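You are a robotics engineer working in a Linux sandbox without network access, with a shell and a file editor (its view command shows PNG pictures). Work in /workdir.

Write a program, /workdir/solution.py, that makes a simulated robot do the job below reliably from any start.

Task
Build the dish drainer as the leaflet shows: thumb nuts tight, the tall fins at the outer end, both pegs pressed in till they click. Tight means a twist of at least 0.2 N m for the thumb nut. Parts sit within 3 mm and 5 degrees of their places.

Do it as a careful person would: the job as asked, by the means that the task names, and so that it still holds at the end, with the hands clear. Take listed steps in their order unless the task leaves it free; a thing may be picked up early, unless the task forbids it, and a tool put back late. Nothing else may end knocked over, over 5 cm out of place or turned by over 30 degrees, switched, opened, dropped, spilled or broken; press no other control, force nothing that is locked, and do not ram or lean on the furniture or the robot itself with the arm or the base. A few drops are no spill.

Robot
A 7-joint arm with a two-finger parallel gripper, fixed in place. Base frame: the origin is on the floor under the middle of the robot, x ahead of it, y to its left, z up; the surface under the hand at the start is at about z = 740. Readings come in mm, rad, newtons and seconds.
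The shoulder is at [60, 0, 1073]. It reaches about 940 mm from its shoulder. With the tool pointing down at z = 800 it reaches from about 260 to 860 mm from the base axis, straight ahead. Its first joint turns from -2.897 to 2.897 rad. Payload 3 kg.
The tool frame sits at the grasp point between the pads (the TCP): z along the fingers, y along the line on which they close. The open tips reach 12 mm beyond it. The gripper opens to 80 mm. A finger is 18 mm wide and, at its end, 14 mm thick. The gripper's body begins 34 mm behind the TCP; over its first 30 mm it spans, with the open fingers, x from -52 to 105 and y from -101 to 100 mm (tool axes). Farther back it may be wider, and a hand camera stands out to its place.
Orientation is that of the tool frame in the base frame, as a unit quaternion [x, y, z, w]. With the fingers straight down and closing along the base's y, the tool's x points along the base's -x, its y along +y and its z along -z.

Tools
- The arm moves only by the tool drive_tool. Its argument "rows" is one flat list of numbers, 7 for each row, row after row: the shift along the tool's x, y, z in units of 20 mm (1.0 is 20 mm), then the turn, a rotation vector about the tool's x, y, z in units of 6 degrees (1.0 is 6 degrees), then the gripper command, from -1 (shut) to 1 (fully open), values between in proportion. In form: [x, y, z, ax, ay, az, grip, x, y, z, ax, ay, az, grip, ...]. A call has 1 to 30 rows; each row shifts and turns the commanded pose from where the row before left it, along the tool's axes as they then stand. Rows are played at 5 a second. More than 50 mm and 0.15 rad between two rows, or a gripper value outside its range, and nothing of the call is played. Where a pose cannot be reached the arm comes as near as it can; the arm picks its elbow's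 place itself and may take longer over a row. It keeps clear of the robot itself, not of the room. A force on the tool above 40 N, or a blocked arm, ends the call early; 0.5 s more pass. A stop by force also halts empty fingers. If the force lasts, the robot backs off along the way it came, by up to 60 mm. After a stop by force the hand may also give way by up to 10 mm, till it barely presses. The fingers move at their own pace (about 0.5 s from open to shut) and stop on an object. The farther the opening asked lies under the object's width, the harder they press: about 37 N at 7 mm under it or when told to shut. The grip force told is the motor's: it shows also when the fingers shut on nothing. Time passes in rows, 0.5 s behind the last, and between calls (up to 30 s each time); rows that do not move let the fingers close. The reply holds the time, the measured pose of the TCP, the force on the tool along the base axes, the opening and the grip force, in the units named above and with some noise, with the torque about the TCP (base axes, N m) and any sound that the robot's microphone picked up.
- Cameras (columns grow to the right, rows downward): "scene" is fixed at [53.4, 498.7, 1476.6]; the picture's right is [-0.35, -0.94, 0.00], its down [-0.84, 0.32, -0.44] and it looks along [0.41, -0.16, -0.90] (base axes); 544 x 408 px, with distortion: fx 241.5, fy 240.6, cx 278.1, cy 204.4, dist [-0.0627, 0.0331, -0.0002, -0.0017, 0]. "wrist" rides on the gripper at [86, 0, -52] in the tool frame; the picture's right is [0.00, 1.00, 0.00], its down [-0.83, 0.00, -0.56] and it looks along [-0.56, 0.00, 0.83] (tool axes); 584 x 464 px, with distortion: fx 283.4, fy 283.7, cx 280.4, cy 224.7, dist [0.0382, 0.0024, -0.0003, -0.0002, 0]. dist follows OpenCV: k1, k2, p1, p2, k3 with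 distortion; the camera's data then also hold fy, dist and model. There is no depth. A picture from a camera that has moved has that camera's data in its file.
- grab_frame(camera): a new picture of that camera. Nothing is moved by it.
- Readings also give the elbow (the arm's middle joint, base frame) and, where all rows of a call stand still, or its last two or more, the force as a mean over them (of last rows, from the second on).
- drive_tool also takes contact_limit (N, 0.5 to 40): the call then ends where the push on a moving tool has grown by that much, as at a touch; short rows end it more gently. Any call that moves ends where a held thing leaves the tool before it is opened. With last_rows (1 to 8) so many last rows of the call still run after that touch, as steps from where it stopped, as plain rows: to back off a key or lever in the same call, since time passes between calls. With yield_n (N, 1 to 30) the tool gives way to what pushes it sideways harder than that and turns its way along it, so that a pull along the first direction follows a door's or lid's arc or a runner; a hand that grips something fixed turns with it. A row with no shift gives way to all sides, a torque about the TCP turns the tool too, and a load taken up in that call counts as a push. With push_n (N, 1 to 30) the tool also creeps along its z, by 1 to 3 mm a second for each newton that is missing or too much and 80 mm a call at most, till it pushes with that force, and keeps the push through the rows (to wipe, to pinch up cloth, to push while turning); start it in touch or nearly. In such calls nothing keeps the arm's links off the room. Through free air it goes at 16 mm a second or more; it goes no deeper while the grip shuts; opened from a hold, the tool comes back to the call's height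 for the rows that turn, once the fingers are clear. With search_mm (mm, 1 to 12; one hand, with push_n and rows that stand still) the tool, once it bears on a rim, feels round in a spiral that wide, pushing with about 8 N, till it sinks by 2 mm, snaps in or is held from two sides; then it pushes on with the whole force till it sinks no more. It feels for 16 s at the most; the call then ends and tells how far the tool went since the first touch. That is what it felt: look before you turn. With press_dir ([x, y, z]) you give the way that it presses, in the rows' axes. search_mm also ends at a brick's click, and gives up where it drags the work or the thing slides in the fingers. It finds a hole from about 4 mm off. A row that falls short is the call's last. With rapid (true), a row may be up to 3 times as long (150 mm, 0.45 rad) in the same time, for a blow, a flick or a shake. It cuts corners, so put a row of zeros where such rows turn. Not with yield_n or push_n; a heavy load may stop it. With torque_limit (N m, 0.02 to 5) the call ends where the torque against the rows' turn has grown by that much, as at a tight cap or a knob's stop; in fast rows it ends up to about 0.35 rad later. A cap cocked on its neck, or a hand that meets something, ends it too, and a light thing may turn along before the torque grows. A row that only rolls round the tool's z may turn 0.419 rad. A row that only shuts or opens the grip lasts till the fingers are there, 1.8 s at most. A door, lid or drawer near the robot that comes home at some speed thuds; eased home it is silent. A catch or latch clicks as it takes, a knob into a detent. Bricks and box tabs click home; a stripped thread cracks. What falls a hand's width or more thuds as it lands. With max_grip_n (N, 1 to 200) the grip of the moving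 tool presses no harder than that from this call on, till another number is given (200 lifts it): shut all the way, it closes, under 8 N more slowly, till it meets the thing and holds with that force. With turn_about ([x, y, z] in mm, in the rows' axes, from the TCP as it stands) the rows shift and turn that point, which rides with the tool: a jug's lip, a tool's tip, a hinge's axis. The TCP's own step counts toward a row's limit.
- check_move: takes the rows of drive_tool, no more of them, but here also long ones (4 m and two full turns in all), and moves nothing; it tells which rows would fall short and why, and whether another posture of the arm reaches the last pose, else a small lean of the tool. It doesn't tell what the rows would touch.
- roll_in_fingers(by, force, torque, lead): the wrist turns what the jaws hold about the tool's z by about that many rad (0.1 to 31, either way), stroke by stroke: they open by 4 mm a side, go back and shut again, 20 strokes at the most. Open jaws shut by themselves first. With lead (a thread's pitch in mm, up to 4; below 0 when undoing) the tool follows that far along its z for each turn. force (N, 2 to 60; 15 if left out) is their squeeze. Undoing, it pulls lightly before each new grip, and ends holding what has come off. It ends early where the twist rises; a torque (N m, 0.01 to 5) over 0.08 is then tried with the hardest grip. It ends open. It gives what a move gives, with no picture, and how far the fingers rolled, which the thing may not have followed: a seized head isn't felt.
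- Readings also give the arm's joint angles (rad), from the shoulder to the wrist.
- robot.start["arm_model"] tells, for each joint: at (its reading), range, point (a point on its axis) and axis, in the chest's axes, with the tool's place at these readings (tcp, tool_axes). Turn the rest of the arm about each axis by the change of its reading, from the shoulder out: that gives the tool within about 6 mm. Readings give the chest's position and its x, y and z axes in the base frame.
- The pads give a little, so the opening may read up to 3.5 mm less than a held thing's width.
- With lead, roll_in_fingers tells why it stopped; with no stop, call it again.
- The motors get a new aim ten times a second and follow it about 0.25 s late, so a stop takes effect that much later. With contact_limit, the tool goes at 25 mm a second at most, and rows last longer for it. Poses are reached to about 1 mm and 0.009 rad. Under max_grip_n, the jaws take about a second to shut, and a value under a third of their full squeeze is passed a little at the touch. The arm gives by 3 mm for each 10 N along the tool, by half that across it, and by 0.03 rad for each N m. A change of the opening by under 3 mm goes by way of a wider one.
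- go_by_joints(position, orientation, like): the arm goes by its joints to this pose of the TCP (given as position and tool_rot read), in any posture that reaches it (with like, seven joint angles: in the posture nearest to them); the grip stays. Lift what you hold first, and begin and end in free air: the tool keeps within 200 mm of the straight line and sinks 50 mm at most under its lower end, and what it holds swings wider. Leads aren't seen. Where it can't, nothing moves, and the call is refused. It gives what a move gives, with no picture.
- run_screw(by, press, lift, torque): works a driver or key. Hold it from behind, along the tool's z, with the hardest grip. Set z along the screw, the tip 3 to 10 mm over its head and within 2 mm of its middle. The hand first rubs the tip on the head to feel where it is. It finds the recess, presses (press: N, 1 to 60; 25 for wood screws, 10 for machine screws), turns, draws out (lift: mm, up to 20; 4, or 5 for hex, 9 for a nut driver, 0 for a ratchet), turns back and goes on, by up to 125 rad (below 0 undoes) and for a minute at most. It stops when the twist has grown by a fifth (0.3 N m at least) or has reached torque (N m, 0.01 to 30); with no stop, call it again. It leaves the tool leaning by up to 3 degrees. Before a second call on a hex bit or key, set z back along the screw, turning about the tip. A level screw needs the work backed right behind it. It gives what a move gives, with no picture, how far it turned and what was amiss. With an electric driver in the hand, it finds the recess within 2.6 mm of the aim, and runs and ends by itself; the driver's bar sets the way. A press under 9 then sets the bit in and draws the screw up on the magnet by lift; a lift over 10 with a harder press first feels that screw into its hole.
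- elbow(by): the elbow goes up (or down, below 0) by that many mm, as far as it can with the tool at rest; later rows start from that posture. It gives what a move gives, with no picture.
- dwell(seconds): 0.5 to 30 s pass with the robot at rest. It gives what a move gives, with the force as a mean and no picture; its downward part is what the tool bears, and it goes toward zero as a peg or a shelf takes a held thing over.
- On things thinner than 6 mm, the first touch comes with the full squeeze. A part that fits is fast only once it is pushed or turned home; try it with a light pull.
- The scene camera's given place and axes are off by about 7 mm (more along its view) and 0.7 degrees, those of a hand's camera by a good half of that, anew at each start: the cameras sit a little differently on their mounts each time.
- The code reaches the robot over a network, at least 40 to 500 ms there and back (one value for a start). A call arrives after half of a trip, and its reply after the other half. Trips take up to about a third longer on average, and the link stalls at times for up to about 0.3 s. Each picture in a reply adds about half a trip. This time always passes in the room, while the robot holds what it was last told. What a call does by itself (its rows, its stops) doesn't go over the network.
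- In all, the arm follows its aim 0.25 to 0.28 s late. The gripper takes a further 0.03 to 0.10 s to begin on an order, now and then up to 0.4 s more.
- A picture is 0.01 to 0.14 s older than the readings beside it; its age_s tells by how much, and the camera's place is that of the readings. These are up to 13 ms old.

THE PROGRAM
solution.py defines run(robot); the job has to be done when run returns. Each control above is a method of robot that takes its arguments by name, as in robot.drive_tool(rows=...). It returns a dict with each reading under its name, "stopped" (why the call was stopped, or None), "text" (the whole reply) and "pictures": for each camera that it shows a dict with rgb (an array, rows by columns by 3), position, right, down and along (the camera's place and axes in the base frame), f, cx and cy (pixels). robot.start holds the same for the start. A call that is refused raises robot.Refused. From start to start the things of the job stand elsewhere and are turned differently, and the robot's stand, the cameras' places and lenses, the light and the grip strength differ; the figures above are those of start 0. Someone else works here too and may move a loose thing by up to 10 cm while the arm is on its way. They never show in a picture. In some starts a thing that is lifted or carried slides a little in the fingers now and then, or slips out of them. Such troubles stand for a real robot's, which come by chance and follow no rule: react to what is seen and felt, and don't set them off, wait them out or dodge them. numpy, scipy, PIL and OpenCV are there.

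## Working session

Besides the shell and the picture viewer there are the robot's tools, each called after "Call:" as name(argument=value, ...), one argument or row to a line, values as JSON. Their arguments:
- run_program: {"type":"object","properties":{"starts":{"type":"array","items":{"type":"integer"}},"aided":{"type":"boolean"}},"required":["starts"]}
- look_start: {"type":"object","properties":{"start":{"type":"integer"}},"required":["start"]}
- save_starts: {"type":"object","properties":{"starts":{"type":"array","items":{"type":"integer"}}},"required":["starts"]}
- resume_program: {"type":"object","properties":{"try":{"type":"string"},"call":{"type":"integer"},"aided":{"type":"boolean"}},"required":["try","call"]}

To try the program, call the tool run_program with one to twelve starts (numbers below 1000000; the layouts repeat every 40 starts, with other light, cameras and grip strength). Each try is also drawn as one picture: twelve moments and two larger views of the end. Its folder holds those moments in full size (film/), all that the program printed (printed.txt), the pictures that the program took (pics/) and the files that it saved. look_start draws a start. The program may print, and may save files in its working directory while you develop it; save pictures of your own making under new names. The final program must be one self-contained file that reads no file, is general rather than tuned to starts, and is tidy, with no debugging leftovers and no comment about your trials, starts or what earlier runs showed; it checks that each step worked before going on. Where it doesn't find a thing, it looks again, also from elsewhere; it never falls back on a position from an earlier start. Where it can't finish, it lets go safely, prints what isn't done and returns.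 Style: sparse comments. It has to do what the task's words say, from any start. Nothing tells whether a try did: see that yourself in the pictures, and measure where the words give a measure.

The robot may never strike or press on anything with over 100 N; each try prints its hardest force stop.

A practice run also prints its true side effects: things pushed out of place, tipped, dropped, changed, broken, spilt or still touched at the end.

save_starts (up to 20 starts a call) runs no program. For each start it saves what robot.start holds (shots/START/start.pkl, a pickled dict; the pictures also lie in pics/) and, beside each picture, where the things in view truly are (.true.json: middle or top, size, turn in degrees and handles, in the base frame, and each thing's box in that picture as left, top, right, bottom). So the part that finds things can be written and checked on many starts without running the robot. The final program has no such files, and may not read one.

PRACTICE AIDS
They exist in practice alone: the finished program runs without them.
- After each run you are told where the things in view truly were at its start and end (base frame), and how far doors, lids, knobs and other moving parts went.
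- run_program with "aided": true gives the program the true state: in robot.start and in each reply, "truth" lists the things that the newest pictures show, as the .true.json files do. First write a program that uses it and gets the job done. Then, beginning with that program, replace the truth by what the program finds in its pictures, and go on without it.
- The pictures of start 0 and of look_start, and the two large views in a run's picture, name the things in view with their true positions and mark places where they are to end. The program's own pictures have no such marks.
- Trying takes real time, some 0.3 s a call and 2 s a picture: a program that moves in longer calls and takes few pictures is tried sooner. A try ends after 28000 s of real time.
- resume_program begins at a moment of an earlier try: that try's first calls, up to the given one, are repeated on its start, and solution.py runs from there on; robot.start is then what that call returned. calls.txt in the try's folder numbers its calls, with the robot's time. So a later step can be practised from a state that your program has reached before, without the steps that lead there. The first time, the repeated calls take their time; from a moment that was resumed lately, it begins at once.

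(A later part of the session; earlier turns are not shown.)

Call:
run_program(
  starts=[200,181,184,187,192,197],
  aided=true,
)

```text
start 200: the program ran to its end; ended at 336 s after 150 calls; force stops 0; side effects: none; picture: runs/037_start200/film.png
truly, at the start (base frame, mm): drainer slab middle [415.0, 458.0, 765.0], turned 143.0 degrees; notched rail middle [291.0, 363.0, 751.0], turned 136.0 degrees; notched rail middle [400.0, 175.0, 751.0], turned 127.0 degrees; tall plate fin middle [135.0, 809.0, 795.0], turned -56.0 degrees; tall plate fin middle [191.0, 724.0, 795.0], turned -56.0 degrees; tall plate fin middle [210.0, 695.0, 795.0], turned -56.0 degrees; short plate fin middle [154.0, 780.0, 779.0], turned -56.0 degrees; short plate fin middle [172.0, 752.0, 779.0], turned -56.0 degrees; short plate fin middle [229.0, 667.0, 779.0], turned -56.0 degrees; cutlery holder middle [776.0, 243.0, 781.0], turned -51.0 degrees; cutlery divider middle [547.0, 211.0, 809.0], turned -51.0 degrees; thumb nut middle [141.0, 447.0, 748.0], turned -35.0 degrees; thumb nut middle [10.0, 569.0, 748.0], turned 104.0 degrees; thumb nut middle [577.0, 67.0, 748.0], turned 40.0 degrees; thumb nut middle [532.0, 26.0, 748.0], turned 5.0 degrees; drying peg middle [583.0, 167.0, 808.0], turned 129.0 degrees
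truly, at the end (base frame, mm): drainer slab middle [415.0, 458.0, 765.0], turned 143.0 degrees; notched rail middle [291.0, 363.0, 751.0], turned 136.0 degrees; notched rail middle [400.0, 175.0, 751.0], turned 127.0 degrees; tall plate fin middle [135.0, 809.0, 795.0], turned -56.0 degrees; tall plate fin middle [191.0, 724.0, 795.0], turned -56.0 degrees; tall plate fin middle [210.0, 695.0, 795.0], turned -56.0 degrees; short plate fin middle [154.0, 780.0, 779.0], turned -56.0 degrees; short plate fin middle [172.0, 752.0, 779.0], turned -56.0 degrees; short plate fin middle [229.0, 667.0, 779.0], turned -56.0 degrees; cutlery holder middle [291.0, 504.0, 798.0], turned -37.0 degrees; cutlery divider middle [547.0, 211.0, 809.0], turned -51.0 degrees; thumb nut middle [141.0, 447.0, 748.0], turned -35.0 degrees; thumb nut middle [10.0, 569.0, 748.0], turned 104.0 degrees; thumb nut middle [577.0, 67.0, 748.0], turned 40.0 degrees; thumb nut middle [532.0, 26.0, 748.0], turned 5.0 degrees; drying peg middle [583.0, 167.0, 808.0], turned 129.0 degrees

start 181: the program ran to its end; ended at 538 s after 179 calls; force stops 0; side effects: none; picture: runs/037_start181/film.png
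truly, at the start (base frame, mm): drainer slab middle [495.0, 445.0, 765.0], turned -47.0 degrees; notched rail middle [285.0, 401.0, 751.0], turned -20.0 degrees; notched rail middle [519.0, 134.0, 751.0], turned 147.0 degrees; tall plate fin middle [130.0, 704.0, 795.0], turned -45.0 degrees; tall plate fin middle [202.0, 632.0, 795.0], turned -45.0 degrees; tall plate fin middle [226.0, 608.0, 795.0], turned -45.0 degrees; short plate fin middle [154.0, 680.0, 779.0], turned -45.0 degrees; short plate fin middle [178.0, 656.0, 779.0], turned -45.0 degrees; short plate fin middle [250.0, 584.0, 779.0], turned -45.0 degrees; cutlery holder middle [774.0, 428.0, 781.0], turned 82.0 degrees; cutlery divider middle [625.0, 183.0, 809.0], turned -52.0 degrees; thumb nut middle [118.0, 514.0, 748.0], turned 29.0 degrees; thumb nut middle [62.0, 630.0, 748.0], turned 104.0 degrees; thumb nut middle [431.0, 122.0, 748.0], turned 95.0 degrees; thumb nut middle [647.0, -22.0, 748.0], turned -33.0 degrees; drying peg middle [659.0, 139.0, 808.0], turned 128.0 degrees
truly, at the end (base frame, mm): drainer slab middle [495.0, 445.0, 765.0], turned -47.0 degrees; notched rail middle [285.0, 401.0, 751.0], turned -20.0 degrees; notched rail middle [519.0, 134.0, 751.0], turned 147.0 degrees; tall plate fin middle [130.0, 704.0, 795.0], turned -45.0 degrees; tall plate fin middle [202.0, 632.0, 795.0], turned -45.0 degrees; tall plate fin middle [226.0, 608.0, 795.0], turned -45.0 degrees; short plate fin middle [154.0, 680.0, 779.0], turned -45.0 degrees; short plate fin middle [178.0, 656.0, 779.0], turned -45.0 degrees; short plate fin middle [250.0, 584.0, 779.0], turned -45.0 degrees; cutlery holder middle [813.0, 388.0, 781.0], turned 104.0 degrees; cutlery divider middle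 [625.0, 183.0, 809.0], turned -52.0 degrees; thumb nut middle [118.0, 514.0, 748.0], turned 29.0 degrees; thumb nut middle [62.0, 630.0, 748.0], turned 104.0 degrees; thumb nut middle [431.0, 122.0, 748.0], turned 95.0 degrees; thumb nut middle [647.0, -22.0, 748.0], turned -33.0 degrees; drying peg middle [659.0, 139.0, 808.0], turned 128.0 degrees

start 184: the program ran to its end; ended at 370 s after 169 calls; force stops 0; side effects: none; picture: runs/037_start184/film.png
truly, at the start (base frame, mm): drainer slab middle [449.0, 421.0, 765.0], turned -45.0 degrees; notched rail middle [269.0, 368.0, 751.0], turned -49.0 degrees; notched rail middle [620.0, 273.0, 751.0], turned -133.0 degrees; tall plate fin middle [152.0, 769.0, 795.0], turned -46.0 degrees; tall plate fin middle [223.0, 696.0, 795.0], turned -46.0 degrees; tall plate fin middle [246.0, 672.0, 795.0], turned -46.0 degrees; short plate fin middle [175.0, 745.0, 779.0], turned -46.0 degrees; short plate fin middle [199.0, 721.0, 779.0], turned -46.0 degrees; short plate fin middle [270.0, 647.0, 779.0], turned -46.0 degrees; cutlery holder middle [822.0, 186.0, 781.0], turned -23.0 degrees; cutlery divider middle [645.0, 200.0, 809.0], turned -44.0 degrees; thumb nut middle [185.0, 508.0, 748.0], turned -37.0 degrees; thumb nut middle [58.0, 512.0, 748.0], turned 159.0 degrees; thumb nut middle [493.0, 163.0, 748.0], turned -150.0 degrees; thumb nut middle [759.0, -6.0, 748.0], turned -131.0 degrees; drying peg middle [685.0, 162.0, 808.0], turned 136.0 degrees
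truly, at the end (base frame, mm): drainer slab middle [449.0, 421.0, 765.0], turned -45.0 degrees; notched rail middle [269.0, 368.0, 751.0], turned -49.0 degrees; notched rail middle [620.0, 273.0, 751.0], turned -133.0 degrees; tall plate fin middle [152.0, 769.0, 795.0], turned -46.0 degrees; tall plate fin middle [223.0, 696.0, 795.0], turned -46.0 degrees; tall plate fin middle [246.0, 672.0, 795.0], turned -46.0 degrees; short plate fin middle [175.0, 745.0, 779.0], turned -46.0 degrees; short plate fin middle [199.0, 721.0, 779.0], turned -46.0 degrees; short plate fin middle [270.0, 647.0, 779.0], turned -46.0 degrees; cutlery holder middle [565.0, 360.0, 798.0], turned 135.0 degrees; thumb nut middle [185.0, 508.0, 748.0], turned -37.0 degrees; thumb nut middle [58.0, 512.0, 748.0], turned 159.0 degrees; dish drainer leaflet middle [723.0, 526.0, 873.0], turned -40.0 degrees; peg holder middle [685.0, 162.0, 758.0], turned -44.0 degrees

start 187: the program ran to its end; ended at 335 s after 142 calls; force stops 0; side effects: none; picture: runs/037_start187/film.png
truly, at the start (base frame, mm): drainer slab middle [516.0, 426.0, 765.0], turned 137.0 degrees; notched rail middle [297.0, 385.0, 751.0], turned 155.0 degrees; notched rail middle [541.0, 217.0, 751.0], turned -46.0 degrees; tall plate fin middle [216.0, 739.0, 795.0], turned -55.0 degrees; tall plate fin middle [276.0, 655.0, 795.0], turned -55.0 degrees; tall plate fin middle [295.0, 628.0, 795.0], turned -55.0 degrees; short plate fin middle [236.0, 711.0, 779.0], turned -55.0 degrees; short plate fin middle [256.0, 683.0, 779.0], turned -55.0 degrees; short plate fin middle [315.0, 600.0, 779.0], turned -55.0 degrees; cutlery holder middle [756.0, -34.0, 781.0], turned -133.0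 degrees; cutlery divider middle [659.0, 187.0, 809.0], turned -45.0 degrees; thumb nut middle [205.0, 510.0, 748.0], turned -61.0 degrees; thumb nut middle [126.0, 587.0, 748.0], turned -94.0 degrees; thumb nut middle [531.0, 164.0, 748.0], turned -47.0 degrees; thumb nut middle [665.0, 83.0, 748.0], turned 177.0 degrees; drying peg middle [699.0, 148.0, 808.0], turned 135.0 degrees
truly, at the end (base frame, mm): drainer slab middle [516.0, 426.0, 765.0], turned 137.0 degrees; notched rail middle [297.0, 385.0, 751.0], turned 155.0 degrees; notched rail middle [541.0, 217.0, 751.0], turned -46.0 degrees; tall plate fin middle [216.0, 739.0, 795.0], turned -55.0 degrees; tall plate fin middle [276.0, 655.0, 795.0], turned -55.0 degrees; tall plate fin middle [295.0, 628.0, 795.0], turned -55.0 degrees; short plate fin middle [236.0, 711.0, 779.0], turned -55.0 degrees; short plate fin middle [256.0, 683.0, 779.0], turned -55.0 degrees; short plate fin middle [315.0, 600.0, 779.0], turned -55.0 degrees; cutlery holder middle [398.0, 483.0, 798.0], turned -42.0 degrees; cutlery divider middle [659.0, 187.0, 809.0], turned -45.0 degrees; thumb nut middle [205.0, 510.0, 748.0], turned -61.0 degrees; thumb nut middle [126.0, 587.0, 748.0], turned -94.0 degrees; thumb nut middle [531.0, 164.0, 748.0], turned -47.0 degrees; thumb nut middle [665.0, 83.0, 748.0], turned 177.0 degrees; drying peg middle [699.0, 148.0, 808.0], turned 135.0 degrees

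start 192: the program ran to its end; ended at 466 s after 206 calls; force stops 0; side effects: none; picture: runs/037_start192/film.png
truly, at the start (base frame, mm): drainer slab middle [571.0, -22.0, 765.0], turned -88.0 degrees; notched rail middle [346.0, 37.0, 751.0], turned -91.0 degrees; notched rail middle [398.0, -83.0, 751.0], turned -91.0 degrees; tall plate fin middle [647.0, 421.0, 795.0], turned -107.0 degrees; tall plate fin middle [617.0, 323.0, 795.0], turned -107.0 degrees; tall plate fin middle [607.0, 291.0, 795.0], turned -107.0 degrees; short plate fin middle [637.0, 388.0, 779.0], turned -107.0 degrees; short plate fin middle [627.0, 356.0, 779.0], turned -107.0 degrees; short plate fin middle [597.0, 258.0, 779.0], turned -107.0 degrees; cutlery holder middle [642.0, -339.0, 781.0], turned -133.0 degrees; cutlery divider middle [531.0, -268.0, 809.0], turned -89.0 degrees; thumb nut middle [417.0, 192.0, 748.0], turned 164.0 degrees; thumb nut middle [382.0, 360.0, 748.0], turned -139.0 degrees; thumb nut middle [449.0, -132.0, 748.0], turned -29.0 degrees; thumb nut middle [358.0, -281.0, 748.0], turned 106.0 degrees; drying peg middle [532.0, -324.0, 808.0], turned 91.0 degrees
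truly, at the end (base frame, mm): drainer slab middle [571.0, -22.0, 765.0], turned -88.0 degrees; notched rail middle [346.0, 37.0, 751.0], turned -91.0 degrees; notched rail middle [398.0, -83.0, 751.0], turned -91.0 degrees; tall plate fin middle [647.0, 421.0, 795.0], turned -107.0 degrees; tall plate fin middle [617.0, 323.0, 795.0], turned -107.0 degrees; tall plate fin middle [607.0, 291.0, 795.0], turned -107.0 degrees; short plate fin middle [637.0, 388.0, 779.0], turned -107.0 degrees; short plate fin middle [627.0, 356.0, 779.0], turned -107.0 degrees; short plate fin middle [597.0, 258.0, 779.0], turned -107.0 degrees; cutlery holder middle [613.0, -145.0, 798.0], turned -88.0 degrees; cutlery divider middle [531.0, -268.0, 809.0], turned -89.0 degrees; thumb nut middle [417.0, 192.0, 748.0], turned 164.0 degrees; thumb nut middle [382.0, 360.0, 748.0], turned -139.0 degrees; thumb nut middle [449.0, -132.0, 748.0], turned -29.0 degrees; thumb nut middle [358.0, -281.0, 748.0], turned 106.0 degrees; drying peg middle [532.0, -324.0, 808.0], turned 91.0 degrees
Trying again: something has been moved.

start 197: the program ran to its end; ended at 77 s after 24 calls; force stops 0; side effects: none; picture: runs/037_start197/film.png
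truly, at the start (base frame, mm): drainer slab middle [541.0, 342.0, 765.0], turned -41.0 degrees; notched rail middle [403.0, 174.0, 751.0], turned -50.0 degrees; notched rail middle [474.0, 192.0, 751.0], turned -43.0 degrees; tall plate fin middle [260.0, 674.0, 795.0], turned -55.0 degrees; tall plate fin middle [319.0, 590.0, 795.0], turned -55.0 degrees; tall plate fin middle [338.0, 562.0, 795.0], turned -55.0 degrees; short plate fin middle [280.0, 646.0, 779.0], turned -55.0 degrees; short plate fin middle [299.0, 618.0, 779.0], turned -55.0 degrees; short plate fin middle [358.0, 534.0, 779.0], turned -55.0 degrees; cutlery holder middle [870.0, 169.0, 781.0], turned -131.0 degrees; cutlery divider middle [727.0, 125.0, 809.0], turned -35.0 degrees; thumb nut middle [229.0, 468.0, 748.0], turned -59.0 degrees; thumb nut middle [71.0, 472.0, 748.0], turned 124.0 degrees; thumb nut middle [721.0, 29.0, 748.0], turned 67.0 degrees; thumb nut middle [510.0, 34.0, 748.0], turned -128.0 degrees; drying peg middle [773.0, 93.0, 808.0], turned 145.0 degrees
truly, at the end (base frame, mm): drainer slab middle [541.0, 342.0, 765.0], turned -41.0 degrees; notched rail middle [403.0, 174.0, 751.0], turned -50.0 degrees; notched rail middle [474.0, 192.0, 751.0], turned -43.0 degrees; tall plate fin middle [260.0, 674.0, 795.0], turned -55.0 degrees; tall plate fin middle [319.0, 590.0, 795.0], turned -55.0 degrees; tall plate fin middle [338.0, 562.0, 795.0], turned -55.0 degrees; short plate fin middle [280.0, 646.0, 779.0], turned -55.0 degrees; short plate fin middle [299.0, 618.0, 779.0], turned -55.0 degrees; short plate fin middle [358.0, 534.0, 779.0], turned -55.0 degrees; cutlery holder middle [870.0, 169.0, 781.0], turned -131.0 degrees; cutlery divider middle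 [727.0, 125.0, 809.0], turned -35.0 degrees; thumb nut middle [229.0, 468.0, 748.0], turned -59.0 degrees; thumb nut middle [71.0, 472.0, 748.0], turned 124.0 degrees; thumb nut middle [510.0, 34.0, 748.0], turned -128.0 degrees; dish drainer leaflet middle [756.0, 467.0, 873.0], turned -40.0 degrees; peg holder middle [773.0, 93.0, 758.0], turned -35.0 degrees
```

```bash
cd /workdir; python3 tmp/sm.py 037; grep "TEST\|drag\|pick\|fallen\|Trace" runs/037_start*/log.txt | cut -c1-200 | head -150
```

```text
== 037_start181 537 END
   holder  025  92 WARN TEST tipped 0
   holder  045  122 fallen holder [815 389 781] up [ 0 0 10] 0.76 0.87
   holder  065  176 fallen holder [638 477 792] up [-0.6 -6.4 7.7] 0.35 0.21
   holder  077  212 fallen holder [469 229 796] up [-3 7.7 5.7] 0.48 0.26
   holder  099  283 fallen holder [331 766 815] up [ 4 -0.4 -9.1] 0.36 0.29
   holder  111  322 fallen holder [ 41 769 785] up [-0.1 -9.1 4.1] 0.43 0.23
   holder  131  383 fallen holder [814 389 781] up [0 0 10] 0.75 0.85
   holder  143  415 fallen holder [727 373 805] up [-5.6 6.6 5 ] 0.32 0.23
   holder  167  498 fallen holder [344 778 808] up [-4.1 0.4 -9.1] 0.38 0.30
   holder  179  537 fallen holder [ 22 592 802] up [-9.6 2.7 0.2] 0.01 0.01
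   holder  179  File "solution.py", line 2340, in run
   holder  179  job.install('holder',seat); note('WARN TEST done',n)
   holder  179  File "solution.py", line 2223, in install
   holder  179  File "solution.py", line 2200, in attempt
   holder  179  File "solution.py", line 1783, in find_all
   holder  179  File "solution.py", line 1767, in find
   holder  179  raise Failed(f'a {kind} was not found')
   holder  179 <run_path>.Failed: a holder was not found
== 037_start184 370 END
   holder  025  97 WARN TEST tipped 0
   holder  047  131 fallen holder [824 202 781] up [0 0 10] 0.89 1.09
   holder  071  173 WARN TEST done 0
   holder  075  196 WARN TEST tipped 1
   holder  096  232 fallen holder [795 180 781] up [0 0 10] 0.98 1.24
   holder  120  274 WARN TEST done 1
   holder  124  296 WARN TEST tipped 2
   holder  145  329 fallen holder [864 243 781] up [ 0 0 10] 0.84 1.01
   holder  169  370 WARN TEST done 2
== 037_start187 334 END
   holder  024  91 WARN TEST tipped 0
   holder  044  122 fallen holder [583 74 782] up [ 0 0 10] 0.78 0.97
   holder  069  172 WARN TEST done 0
   holder  073 189 SLIP [472.9 436.8 991.2]
   holder  073  190 WARN TEST setback the holder slipped out of the fingers
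   holder  091  220 fallen holder [398 484 799] up [ 0 0 10] 0.73 0.81
   holder  095  254 WARN TEST tipped 2
   holder  117  284 fallen holder [664 3 782] up [0 0 10] 0.84 1.10
   holder  142  334 WARN TEST done 2
== 037_start192 465 END
   holder  025  88 WARN TEST tipped 0
   holder  046  123 fallen holder [ 619 -341 790] up [1.9 0.1 9.8] 0.90 1.11
   holder  048  132 GONE holder [ 619.1 -341.3 790.1]
   holder  061  162 fallen holder [ 666 -387 781] up [0 0 10] 0.89 1.13
   holder  085  205 WARN TEST done 0
   holder  089  228 WARN TEST tipped 1
   holder  104  244 fallen holder [ 627 -297 769] up [ 0 10 -0] 0.91 1.17
   holder  114  274 fallen holder [ 627 -297 769] up [ 0 10 -0] 0.72 0.85
   holder  118  305 to None [427 235 769] up [0 1 0] tool [ 78 -23 5]
   holder  156  362 WARN TEST done 1
   holder  160  386 WARN TEST tipped 2
   holder  182  423 fallen holder [ 688 -364 781] up [ 0 0 10] 0.88 1.11
   holder  206  465 WARN TEST done 2
== 037_start197 77 END
   holder  021  40 WARN no route [ 33 573 963 72 -5 2] [ 12 828 881 37 0 -0]
   holder  021  72 WARN no route [ 33 572 994 72 -5 1] [ 12 828 881 37 0 -0]
   holder  021  75 WARN no route [ 33 571 1024 71 -5 2] [ 12 828 881 37 0 -0]
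   holder  021  77 WARN TEST setback there is no free way
   holder  021  77 WARN no route [ 33 572 1053 71 -5 2] [ 12 828 881 217 0 -0]
   holder  021  77 WARN no route [ 33 572 1053 72 -5 2] [ 12 828 881 217 0 -0]
   holder  021  77 WARN no route [ 33 572 1053 72 -5 2] [ 12 828 881 217 0 -0]
   holder  021  77 WARN TEST setback there is no free way
   holder  021  77 WARN no route [ 33 572 1053 72 -5 2] [ 5 723 781 43 61 -66]
   holder  021  77 WARN no route [ 33 572 1053 72 -5 2] [ 5 723 781 43 61 -66]
   holder  021  77 WARN no route [ 33 572 1053 72 -5 2] [ 5 723 781 43 61 -66]
   holder  021  77 WARN TEST setback there is no free way
== 037_start200 336 END
   holder  025  96 WARN TEST tipped 0
   holder  046  124 fallen holder [834 324 781] up [0 0 10] 0.70 0.87
   holder  056  165 down [0.5 0.9 0.1] [0.1 0.7 1.1] in row 8: the force on the tool 
   holder  080  178 WARN TEST done 0
   holder  084 193 SLIP [289.9 500.8 884 ]
   holder  084  194 WARN TEST setback the holder slipped out of the fingers
   holder  101  226 fallen holder [291 503 797] up [ 0 0 10] 0.76 0.87
   holder  105  253 WARN TEST tipped 2
   holder  126  291 fallen holder [711 263 781] up [ 0 0 10] 0.89 1.13
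   holder  150  336 WARN TEST done 2
runs/037_start181/log.txt:  41 pick holder [776.1 428.9 781.5] w 58 at [25.  0. 70.] tool [52.  9. -7.] cost 3
runs/037_start181/log.txt:  92 WARN TEST tipped 0
runs/037_start181/log.txt: 122   fallen holder [815. 389. 781.] up [ 0.  0. 10.] 0.76 0.87
runs/037_start181/log.txt: 153   fallen holder [623. 464. 772.] up [0.7 9.9 0.8] 0.44 0.27
runs/037_start181/log.txt: 176   fallen holder [638. 477. 792.] up [-0.6 -6.4  7.7] 0.35 0.21
runs/037_start181/log.txt: 212   fallen holder [469. 229. 796.] up [-3.   7.7  5.7] 0.48 0.26
runs/037_start181/log.txt: 283   fallen holder [331. 766. 815.] up [ 4.  -0.4 -9.1] 0.36 0.29
runs/037_start181/log.txt: 322   fallen holder [ 41. 769. 785.] up [-0.1 -9.1  4.1] 0.43 0.23
runs/037_start181/log.txt: 383   fallen holder [814. 389. 781.] up [-0. -0. 10.] 0.75 0.85
runs/037_start181/log.txt: 415   fallen holder [727. 373. 805.] up [-5.6  6.6  5. ] 0.32 0.23
runs/037_start181/log.txt: 498   fallen holder [344. 778. 808.] up [-4.1  0.4 -9.1] 0.38 0.30
runs/037_start181/log.txt: 537   fallen holder [ 22. 592. 802.] up [-9.6  2.7  0.2] 0.01 0.01
runs/037_start181/log.txt: 537 Traceback (most recent call last):
runs/037_start181/log.txt:    job.install('holder',seat); note('WARN TEST done',n)
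runs/037_start184/log.txt:  37 pick holder [824.3 186.8 781.1] w 58 at [ 0.  0. 70.] tool [-39.  -0.  -0.] cost 0
runs/037_start184/log.txt:  97 WARN TEST tipped 0
runs/037_start184/log.txt: 114   fallen holder [824. 202. 781.] up [-0.  0. 10.] 0.85 1.09
runs/037_start184/log.txt: 131   fallen holder [824. 202. 781.] up [-0.  0. 10.] 0.89 1.09
runs/037_start184/log.txt: 131 pick holder [824.1 202.1 781.1] w 3 at [27. 28. 76.] tool [36.  0. -0.] cost 2
runs/037_start184/log.txt: 173 WARN TEST done 0
runs/037_start184/log.txt: 173 pick holder [565.5 358.5 798. ] w 58 at [ 0.  0. 70.] tool [100.   0.  -0.] cost 0
runs/037_start184/log.txt: 196 WARN TEST tipped 1
runs/037_start184/log.txt: 212   fallen holder [795. 180. 781.] up [-0. -0. 10.] 0.93 1.19
runs/037_start184/log.txt: 232   fallen holder [795. 180. 781.] up [-0. -0. 10.] 0.98 1.24
runs/037_start184/log.txt: 232 pick holder [795.2 179.5 781.1] w 3 at [27. 28. 76.] tool [12.  0. -0.] cost 2
runs/037_start184/log.txt: 274 WARN TEST done 1
runs/037_start184/log.txt: 274 pick holder [565.6 358.5 797.8] w 58 at [ 0.  0. 70.] tool [100.  -0.  -0.] cost 0
runs/037_start184/log.txt: 296 WARN TEST tipped 2
runs/037_start184/log.txt: 313   fallen holder [864. 243. 781.] up [ 0. -0. 10.] 0.88 1.11
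runs/037_start184/log.txt: 329   fallen holder [864. 243. 781.] up [ 0.  0. 10.] 0.84 1.01
runs/037_start184/log.txt: 329 pick holder [864.1 243.2 781.1] w 3 at [-27.  28.  76.] tool [55. 10. -7.] cost 3
runs/037_start184/log.txt: 370 WARN TEST done 2
runs/037_start187/log.txt:  39 pick holder [755.8 -32.4 781.9] w 58 at [ 0.  0. 70.] tool [49. -0.  0.] cost 0
runs/037_start187/log.txt:  91 WARN TEST tipped 0
runs/037_start187/log.txt: 101   fallen holder [583.  74. 782.] up [ 0.  0. 10.] 0.88 1.08
runs/037_start187/log.txt: 122   fallen holder [583.  74. 782.] up [ 0. -0. 10.] 0.78 0.97
runs/037_start187/log.txt: 122 pick holder [582.8  73.8 781.9] w 58 at [ 0.  0. 70.] tool [-3. -0.  0.] cost 0
runs/037_start187/log.txt: 172 WARN TEST done 0
runs/037_start187/log.txt: 172 pick holder [397.5 482.7 799.1] w 58 at [ 0.  0. 70.] tool [82.  0. -0.] cost 0
runs/037_start187/log.txt: 190 WARN TEST setback the holder slipped out of the fingers
runs/037_start187/log.txt: 200   fallen holder [397. 485. 798.] up [-0.  0. 10.] 0.85 0.93
runs/037_start187/log.txt: 220   fallen holder [398. 484. 799.] up [ 0. -0. 10.] 0.73 0.81
runs/037_start187/log.txt: 220 pick holder [397.8 483.8 799.1] w 58 at [ 0.  0. 70.] tool [83.  0. -0.] cost 0
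runs/037_start187/log.txt: 254 WARN TEST tipped 2
runs/037_start187/log.txt: 263   fallen holder [664.   3. 782.] up [ 0.  0. 10.] 0.92 1.19
runs/037_start187/log.txt: 284   fallen holder [664.   3. 782.] up [-0. -0. 10.] 0.84 1.10
runs/037_start187/log.txt: 284 pick holder [664.1   2.8 781.9] w 58 at [ 0.  0. 70.] tool [-37.  -0.  -0.] cost 0
runs/037_start187/log.txt: 334 WARN TEST done 2
runs/037_start192/log.txt:  36 pick holder [ 643.9 -339.6  781. ] w 58 at [ 0.  0. 70.] tool [77.  0. -0.] cost 0
runs/037_start192/log.txt:  88 WARN TEST tipped 0
runs/037_start192/log.txt: 102   fallen holder [ 619. -341.  790.] up [1.9 0.1 9.8] 0.89 1.10
runs/037_start192/log.txt: 123   fallen holder [ 619. -341.  790.] up [1.9 0.1 9.8] 0.90 1.11
runs/037_start192/log.txt: 123 pick holder [ 619.1 -341.3  790.1] w 58 at [ 0.  0. 70.] tool [-13.   2.  11.] cost 0
runs/037_start192/log.txt: 143   fallen holder [ 666. -387.  781.] up [-0. -0. 10.] 0.81 1.01
runs/037_start192/log.txt: 162   fallen holder [ 666. -387.  781.] up [-0. -0. 10.] 0.89 1.13
runs/037_start192/log.txt: 162 pick holder [ 666.  -387.1  781.1] w 58 at [ 0.  0. 70.] tool [-14.   0.  -0.] cost 0
runs/037_start192/log.txt: 205 WARN TEST done 0
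runs/037_start192/log.txt: 205 pick holder [ 613.3 -145.1  798.1] w 58 at [ 0.  0. 70.] tool [106.   0.   0.] cost 0
runs/037_start192/log.txt: 228 WARN TEST tipped 1
runs/037_start192/log.txt: 244   fallen holder [ 627. -297.  769.] up [ 0. 10. -0.] 0.91 1.17
runs/037_start192/log.txt: 274   fallen holder [ 627. -297.  769.] up [ 0. 10. -0.] 0.72 0.85
runs/037_start192/log.txt: 274 pick holder [ 627.1 -297.3  769.1] w 3 at [-48.  -1.  83.] tool [124. -20. -14.] cost 6
runs/037_start192/log.txt: 322 pick holder [406.7 270.9 769.1] w 3 at [48.  8. 77.] tool [ 76. -64.  16.] cost 5
runs/037_start192/log.txt: 362 WARN TEST done 1
runs/037_start192/log.txt: 362 pick holder [ 613.5 -145.   798.2] w 58 at [ 0.  0. 70.] tool [106.   0.   0.] cost 0
runs/037_start192/log.txt: 386 WARN TEST tipped 2
runs/037_start192/log.txt: 402   fallen holder [ 689. -364.  781.] up [-0.  0. 10.] 0.90 1.15
runs/037_start192/log.txt: 423   fallen holder [ 688. -364.  781.] up [ 0. -0. 10.] 0.88 1.11
runs/037_start192/log.txt: 423 pick holder [ 688.1 -363.5  781.1] w 58 at [ 0.  0. 70.] tool [31.  0.  0.] cost 0
runs/037_start192/log.txt: 465 WARN TEST done 2
runs/037_start197/log.txt:  40 pick holder [870.8 170.  781.5] w 58 at [ 0.  0. 70.] tool [37. -0. -0.] cost 0
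runs/037_start197/log.txt:  77 WARN TEST setback there is no free way
runs/037_start197/log.txt:  77 pick holder [870.8 170.  781.5] w 58 at [ 0.  0. 70.] tool [217.  -0.  -0.] cost 0
runs/037_start197/log.txt:  77 WARN TEST setback there is no free way
runs/037_start197/log.txt:  77 pick holder [870.8 170.  781.5] w 58 at [-38.   0.  41.] tool [ 38.  56. -71.] cost 0
runs/037_start197/log.txt:  77 WARN TEST setback there is no free way
runs/037_start200/log.txt:  40 pick holder [775.9 243.3 780.9] w 58 at [ 0.  0. 70.] tool [110.  -0.  -0.] cost 0
runs/037_start200/log.txt:  96 WARN TEST tipped 0
runs/037_start200/log.txt: 106   fallen holder [832. 322. 781.] up [-0. -0. 10.] 0.81 1.04
runs/037_start200/log.txt: 124   fallen holder [834. 324. 781.] up [-0. -0. 10.] 0.70 0.87
runs/037_start200/log.txt: 124 pick holder [833.5 324.2 780.9] w 3 at [48.  0. 74.] tool [ 26.  11. -21.] cost 5
runs/037_start200/log.txt: 178 WARN TEST done 0
runs/037_start200/log.txt: 178 pick holder [290.6 502.6 798.1] w 58 at [ 0.  0. 70.] tool [78.  0. -0.] cost 0
runs/037_start200/log.txt: 194 WARN TEST setback the holder slipped out of the fingers
runs/037_start200/log.txt: 205   fallen holder [291. 503. 798.] up [-0.  0. 10.] 0.73 0.83
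runs/037_start200/log.txt: 226   fallen holder [291. 503. 797.] up [ 0. -0. 10.] 0.76 0.87
runs/037_start200/log.txt: 226 pick holder [291.  503.2 796.5] w 58 at [ 0.  0. 70.] tool [78.  0. -0.] cost 0
runs/037_start200/log.txt: 253 WARN TEST tipped 2
runs/037_start200/log.txt: 270   fallen holder [712. 263. 781.] up [-0.2  0.3 10. ] 0.85 1.08
runs/037_start200/log.txt: 291   fallen holder [711. 263. 781.] up [ 0. -0. 10.] 0.89 1.13
runs/037_start200/log.txt: 291 pick holder [710.7 262.5 780.9] w 58 at [ 0.  0. 70.] tool [38. -0. -0.] cost 0
runs/037_start200/log.txt: 336 WARN TEST done 2
```

```bash
cd /workdir; cat tmp/side_tail.py; for s in 181 197; do echo == $s; cat runs/037_start$s/printed.txt | tail -30; done
```

```text
def run(robot):
  try:
    robot=Spy(robot); job=Job(robot); job.survey(); sc=job.scene; arm=job.arm
    rng=np.random.default_rng(int(abs(sc.mount[0,3])*1e4))
    STEPS[:]=[s for s in STEPS if s[0]=='holder']; seat=STEPS[0][1]
    home=sc.of('holder')[0].middle
    for n in range(3):
        h,=sc.of('holder'); h.seat=None
        P=Planner(sc,h,[]); ok=[(g.cost+P.crowding(h.pose@t@g.approach,g.opening),i,g,t) for i,g in enumerate(P.grips) if g.width==58 and g.cost<3 for t in twins('holder')]
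        _,_,g,t=min(ok,key=lambda o:o[:2]); h.pose=h.pose@t
        try:
            job.pick(h,g); room=Room(sc,h); others=cKDTree(room.cloud[:,:2]); goal=(job.slab.pose@seat)[:3,3]
            for _ in range(3000):
                at=home+(goal-home)*rng.random()*0.7+rng.normal(0,50,3)
                pose=frame(*at[:2],sc.table,rng.uniform(0,360))@resting('holder',0,48,12); tool=pose@inv(job.in_hand)
                lie=carry(pose@inv(resting('holder',0,48,12))@frame(y=-10)@resting('holder',0,90),h.shape.skin[::4])
                if others.query(lie[:,:2])[0].min()>8 and room.crowding(tool,80)<np.inf: break
            else: note('WARN no test place'); return
            job.travel(shifted(tool,70*UP)); arm.go(tool,step=10); arm.jaws(80); job.held=None; h.pose=pose
            arm.go(arm.aim@frame(z=-60),step=20); job.forget(h)
            note('WARN TEST tipped',n)
        except Setback as e: note('WARN TEST setback',e); job.find_all(); continue
        job.install('holder',seat); note('WARN TEST done',n)
  except Exception: note(traceback.format_exc())
  note('END')
== 181
== 197
```

```bash
cd /workdir; cut -c1-220 runs/037_start181/log.txt | sed -n 20,220p
```

```text
  41   found holder [776.1 428.9 781.5] 0.79
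  41   found rail [284.2 401.8 751.6] 0.88
  41   found rail [517.3 134.8 751.8] 0.93
  41   found nut [429.4 122.6 748.4] 0.92
  41   found nut [117.  515.1 748.5] 0.94
  41   found nut [645.6 -21.7 748.4] 0.87
  41   found nut [ 61.5 630.6 748.4] 0.88
  41 pick holder [776.1 428.9 781.5] w 58 at [25.  0. 70.] tool [52.  9. -7.] cost 3
  74   [p0023]
  74   seen 0.64 [-1.2 -3.   0.1 -0.   0.   0.5]
  76   [p0025]
  76   seen 0.57 [-0.1  0.2  0.   0.   0.  -0.3]
  81   width 57.7 [-0.2  0.6  0.1] [ 0.4 -0.3 -0.2  0.1  0.1 -0.3] None
  92 WARN TEST tipped 0
  96   [p0035]
  98   [p0037]
 101   [p0039]
 101   slab [-0.4  0.3 -0. ] 0.91 220
 114   [p0041]
 118   [p0043]
 122   [p0045]
 122   slab [0.2 0.2 0. ] 0.94 369
 122   fallen holder [815. 389. 781.] up [ 0.  0. 10.] 0.76 0.87
 134   [p0047]
 136   [p0049]
 139   [p0051]
 146   [p0053]
 150   [p0055]
 153   [p0057]
 153   slab [-0.1 -0.5 -0. ] 0.93 294
 153   fallen holder [623. 464. 772.] up [0.7 9.9 0.8] 0.44 0.27
 167   [p0059]
 171   [p0061]
 174   [p0063]
 176   [p0065]
 176   fallen holder [638. 477. 792.] up [-0.6 -6.4  7.7] 0.35 0.21
 186   [p0067]
 191   [p0069]
 194   [p0071]
 194   slab [-0.1  0.5  0.1] 0.91 163
 206   [p0073]
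 209   [p0075]
 212   [p0077]
 212   slab [ 0.5  0.1 -0. ] 0.87 297
 212   fallen holder [469. 229. 796.] up [-3.   7.7  5.7] 0.48 0.26
 226   [p0079]
 230   [p0081]
 233   [p0083]
 236   [p0085]
 242   [p0087]
 255   [p0089]
 258   [p0091]
 262   [p0093]
 262   slab [-0.1 -0.3 -0. ] 0.96 203
 276   [p0095]
 280   [p0097]
 283   [p0099]
 283   slab [-0.  -0.7  0. ] 0.94 251
 283   fallen holder [331. 766. 815.] up [ 4.  -0.4 -9.1] 0.36 0.29
 296   [p0101]
 299   [p0103]
 302   [p0105]
 302   slab [-0.  -0.1  0. ] 0.85 207
 316   [p0107]
 319   [p0109]
 322   [p0111]
 322   slab [ 0.1  0.  -0. ] 1.00 36
 322   fallen holder [ 41. 769. 785.] up [-0.1 -9.1  4.1] 0.43 0.23
 337   [p0113]
 342   [p0115]
 345   [p0117]
 348   [p0119]
 358   [p0121]
 361   [p0123]
 364   [p0125]
 364   slab [-0.4  0.6 -0. ] 0.92 220
 376   [p0127]
 380   [p0129]
 383   [p0131]
 383   slab [-0.2  0.3 -0. ] 0.94 369
 383   fallen holder [814. 389. 781.] up [-0. -0. 10.] 0.75 0.85
 395   [p0133]
 397   [p0135]
 400   [p0137]
 407   [p0139]
 412   [p0141]
 415   [p0143]
 415   slab [-0.1 -0.6 -0.1] 0.91 294
 415   fallen holder [727. 373. 805.] up [-5.6  6.6  5. ] 0.32 0.23
 429   [p0145]
 433   [p0147]
 436   [p0149]
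 436   slab [0.3 0.6 0.1] 0.88 165
 449   [p0151]
 452   [p0153]
 455   [p0155]
 455   slab [ 0.5  0.1 -0. ] 0.86 295
 468   [p0157]
 471   [p0159]
 474   [p0161]
 474   slab [ 0.2 -0.4 -0. ] 0.96 200
 491   [p0163]
 495   [p0165]
 498   [p0167]
 498   slab [-0.6 -0.6  0.1] 0.95 250
 498   fallen holder [344. 778. 808.] up [-4.1  0.4 -9.1] 0.38 0.30
 511   [p0169]
 514   [p0171]
 517   [p0173]
 517   slab [ 0.2 -0.   0. ] 0.91 204
 531   [p0175]
 534   [p0177]
 537   [p0179]
 537   slab [ 0.1  0.  -0. ] 1.00 35
 537   fallen holder [ 22. 592. 802.] up [-9.6  2.7  0.2] 0.01 0.01
 537 Traceback (most recent call last):
  File "solution.py", line 2340, in run
    job.install('holder',seat); note('WARN TEST done',n)
    ~~~~~~~~~~~^^^^^^^^^^^^^^^
  File "solution.py", line 2223, in install
    self.attempt(kind, seat)
    ~~~~~~~~~~~~^^^^^^^^^^^^
  File "solution.py", line 2200, in attempt
    self.find_all()
    ~~~~~~~~~~~~~^^
  File "solution.py", line 1783, in find_all
    self.find(missing[0])
    ~~~~~~~~~^^^^^^^^^^^^
  File "solution.py", line 1767, in find
    raise Failed(f'a {kind} was not found')
<run_path>.Failed: a holder was not found

 537 END
```

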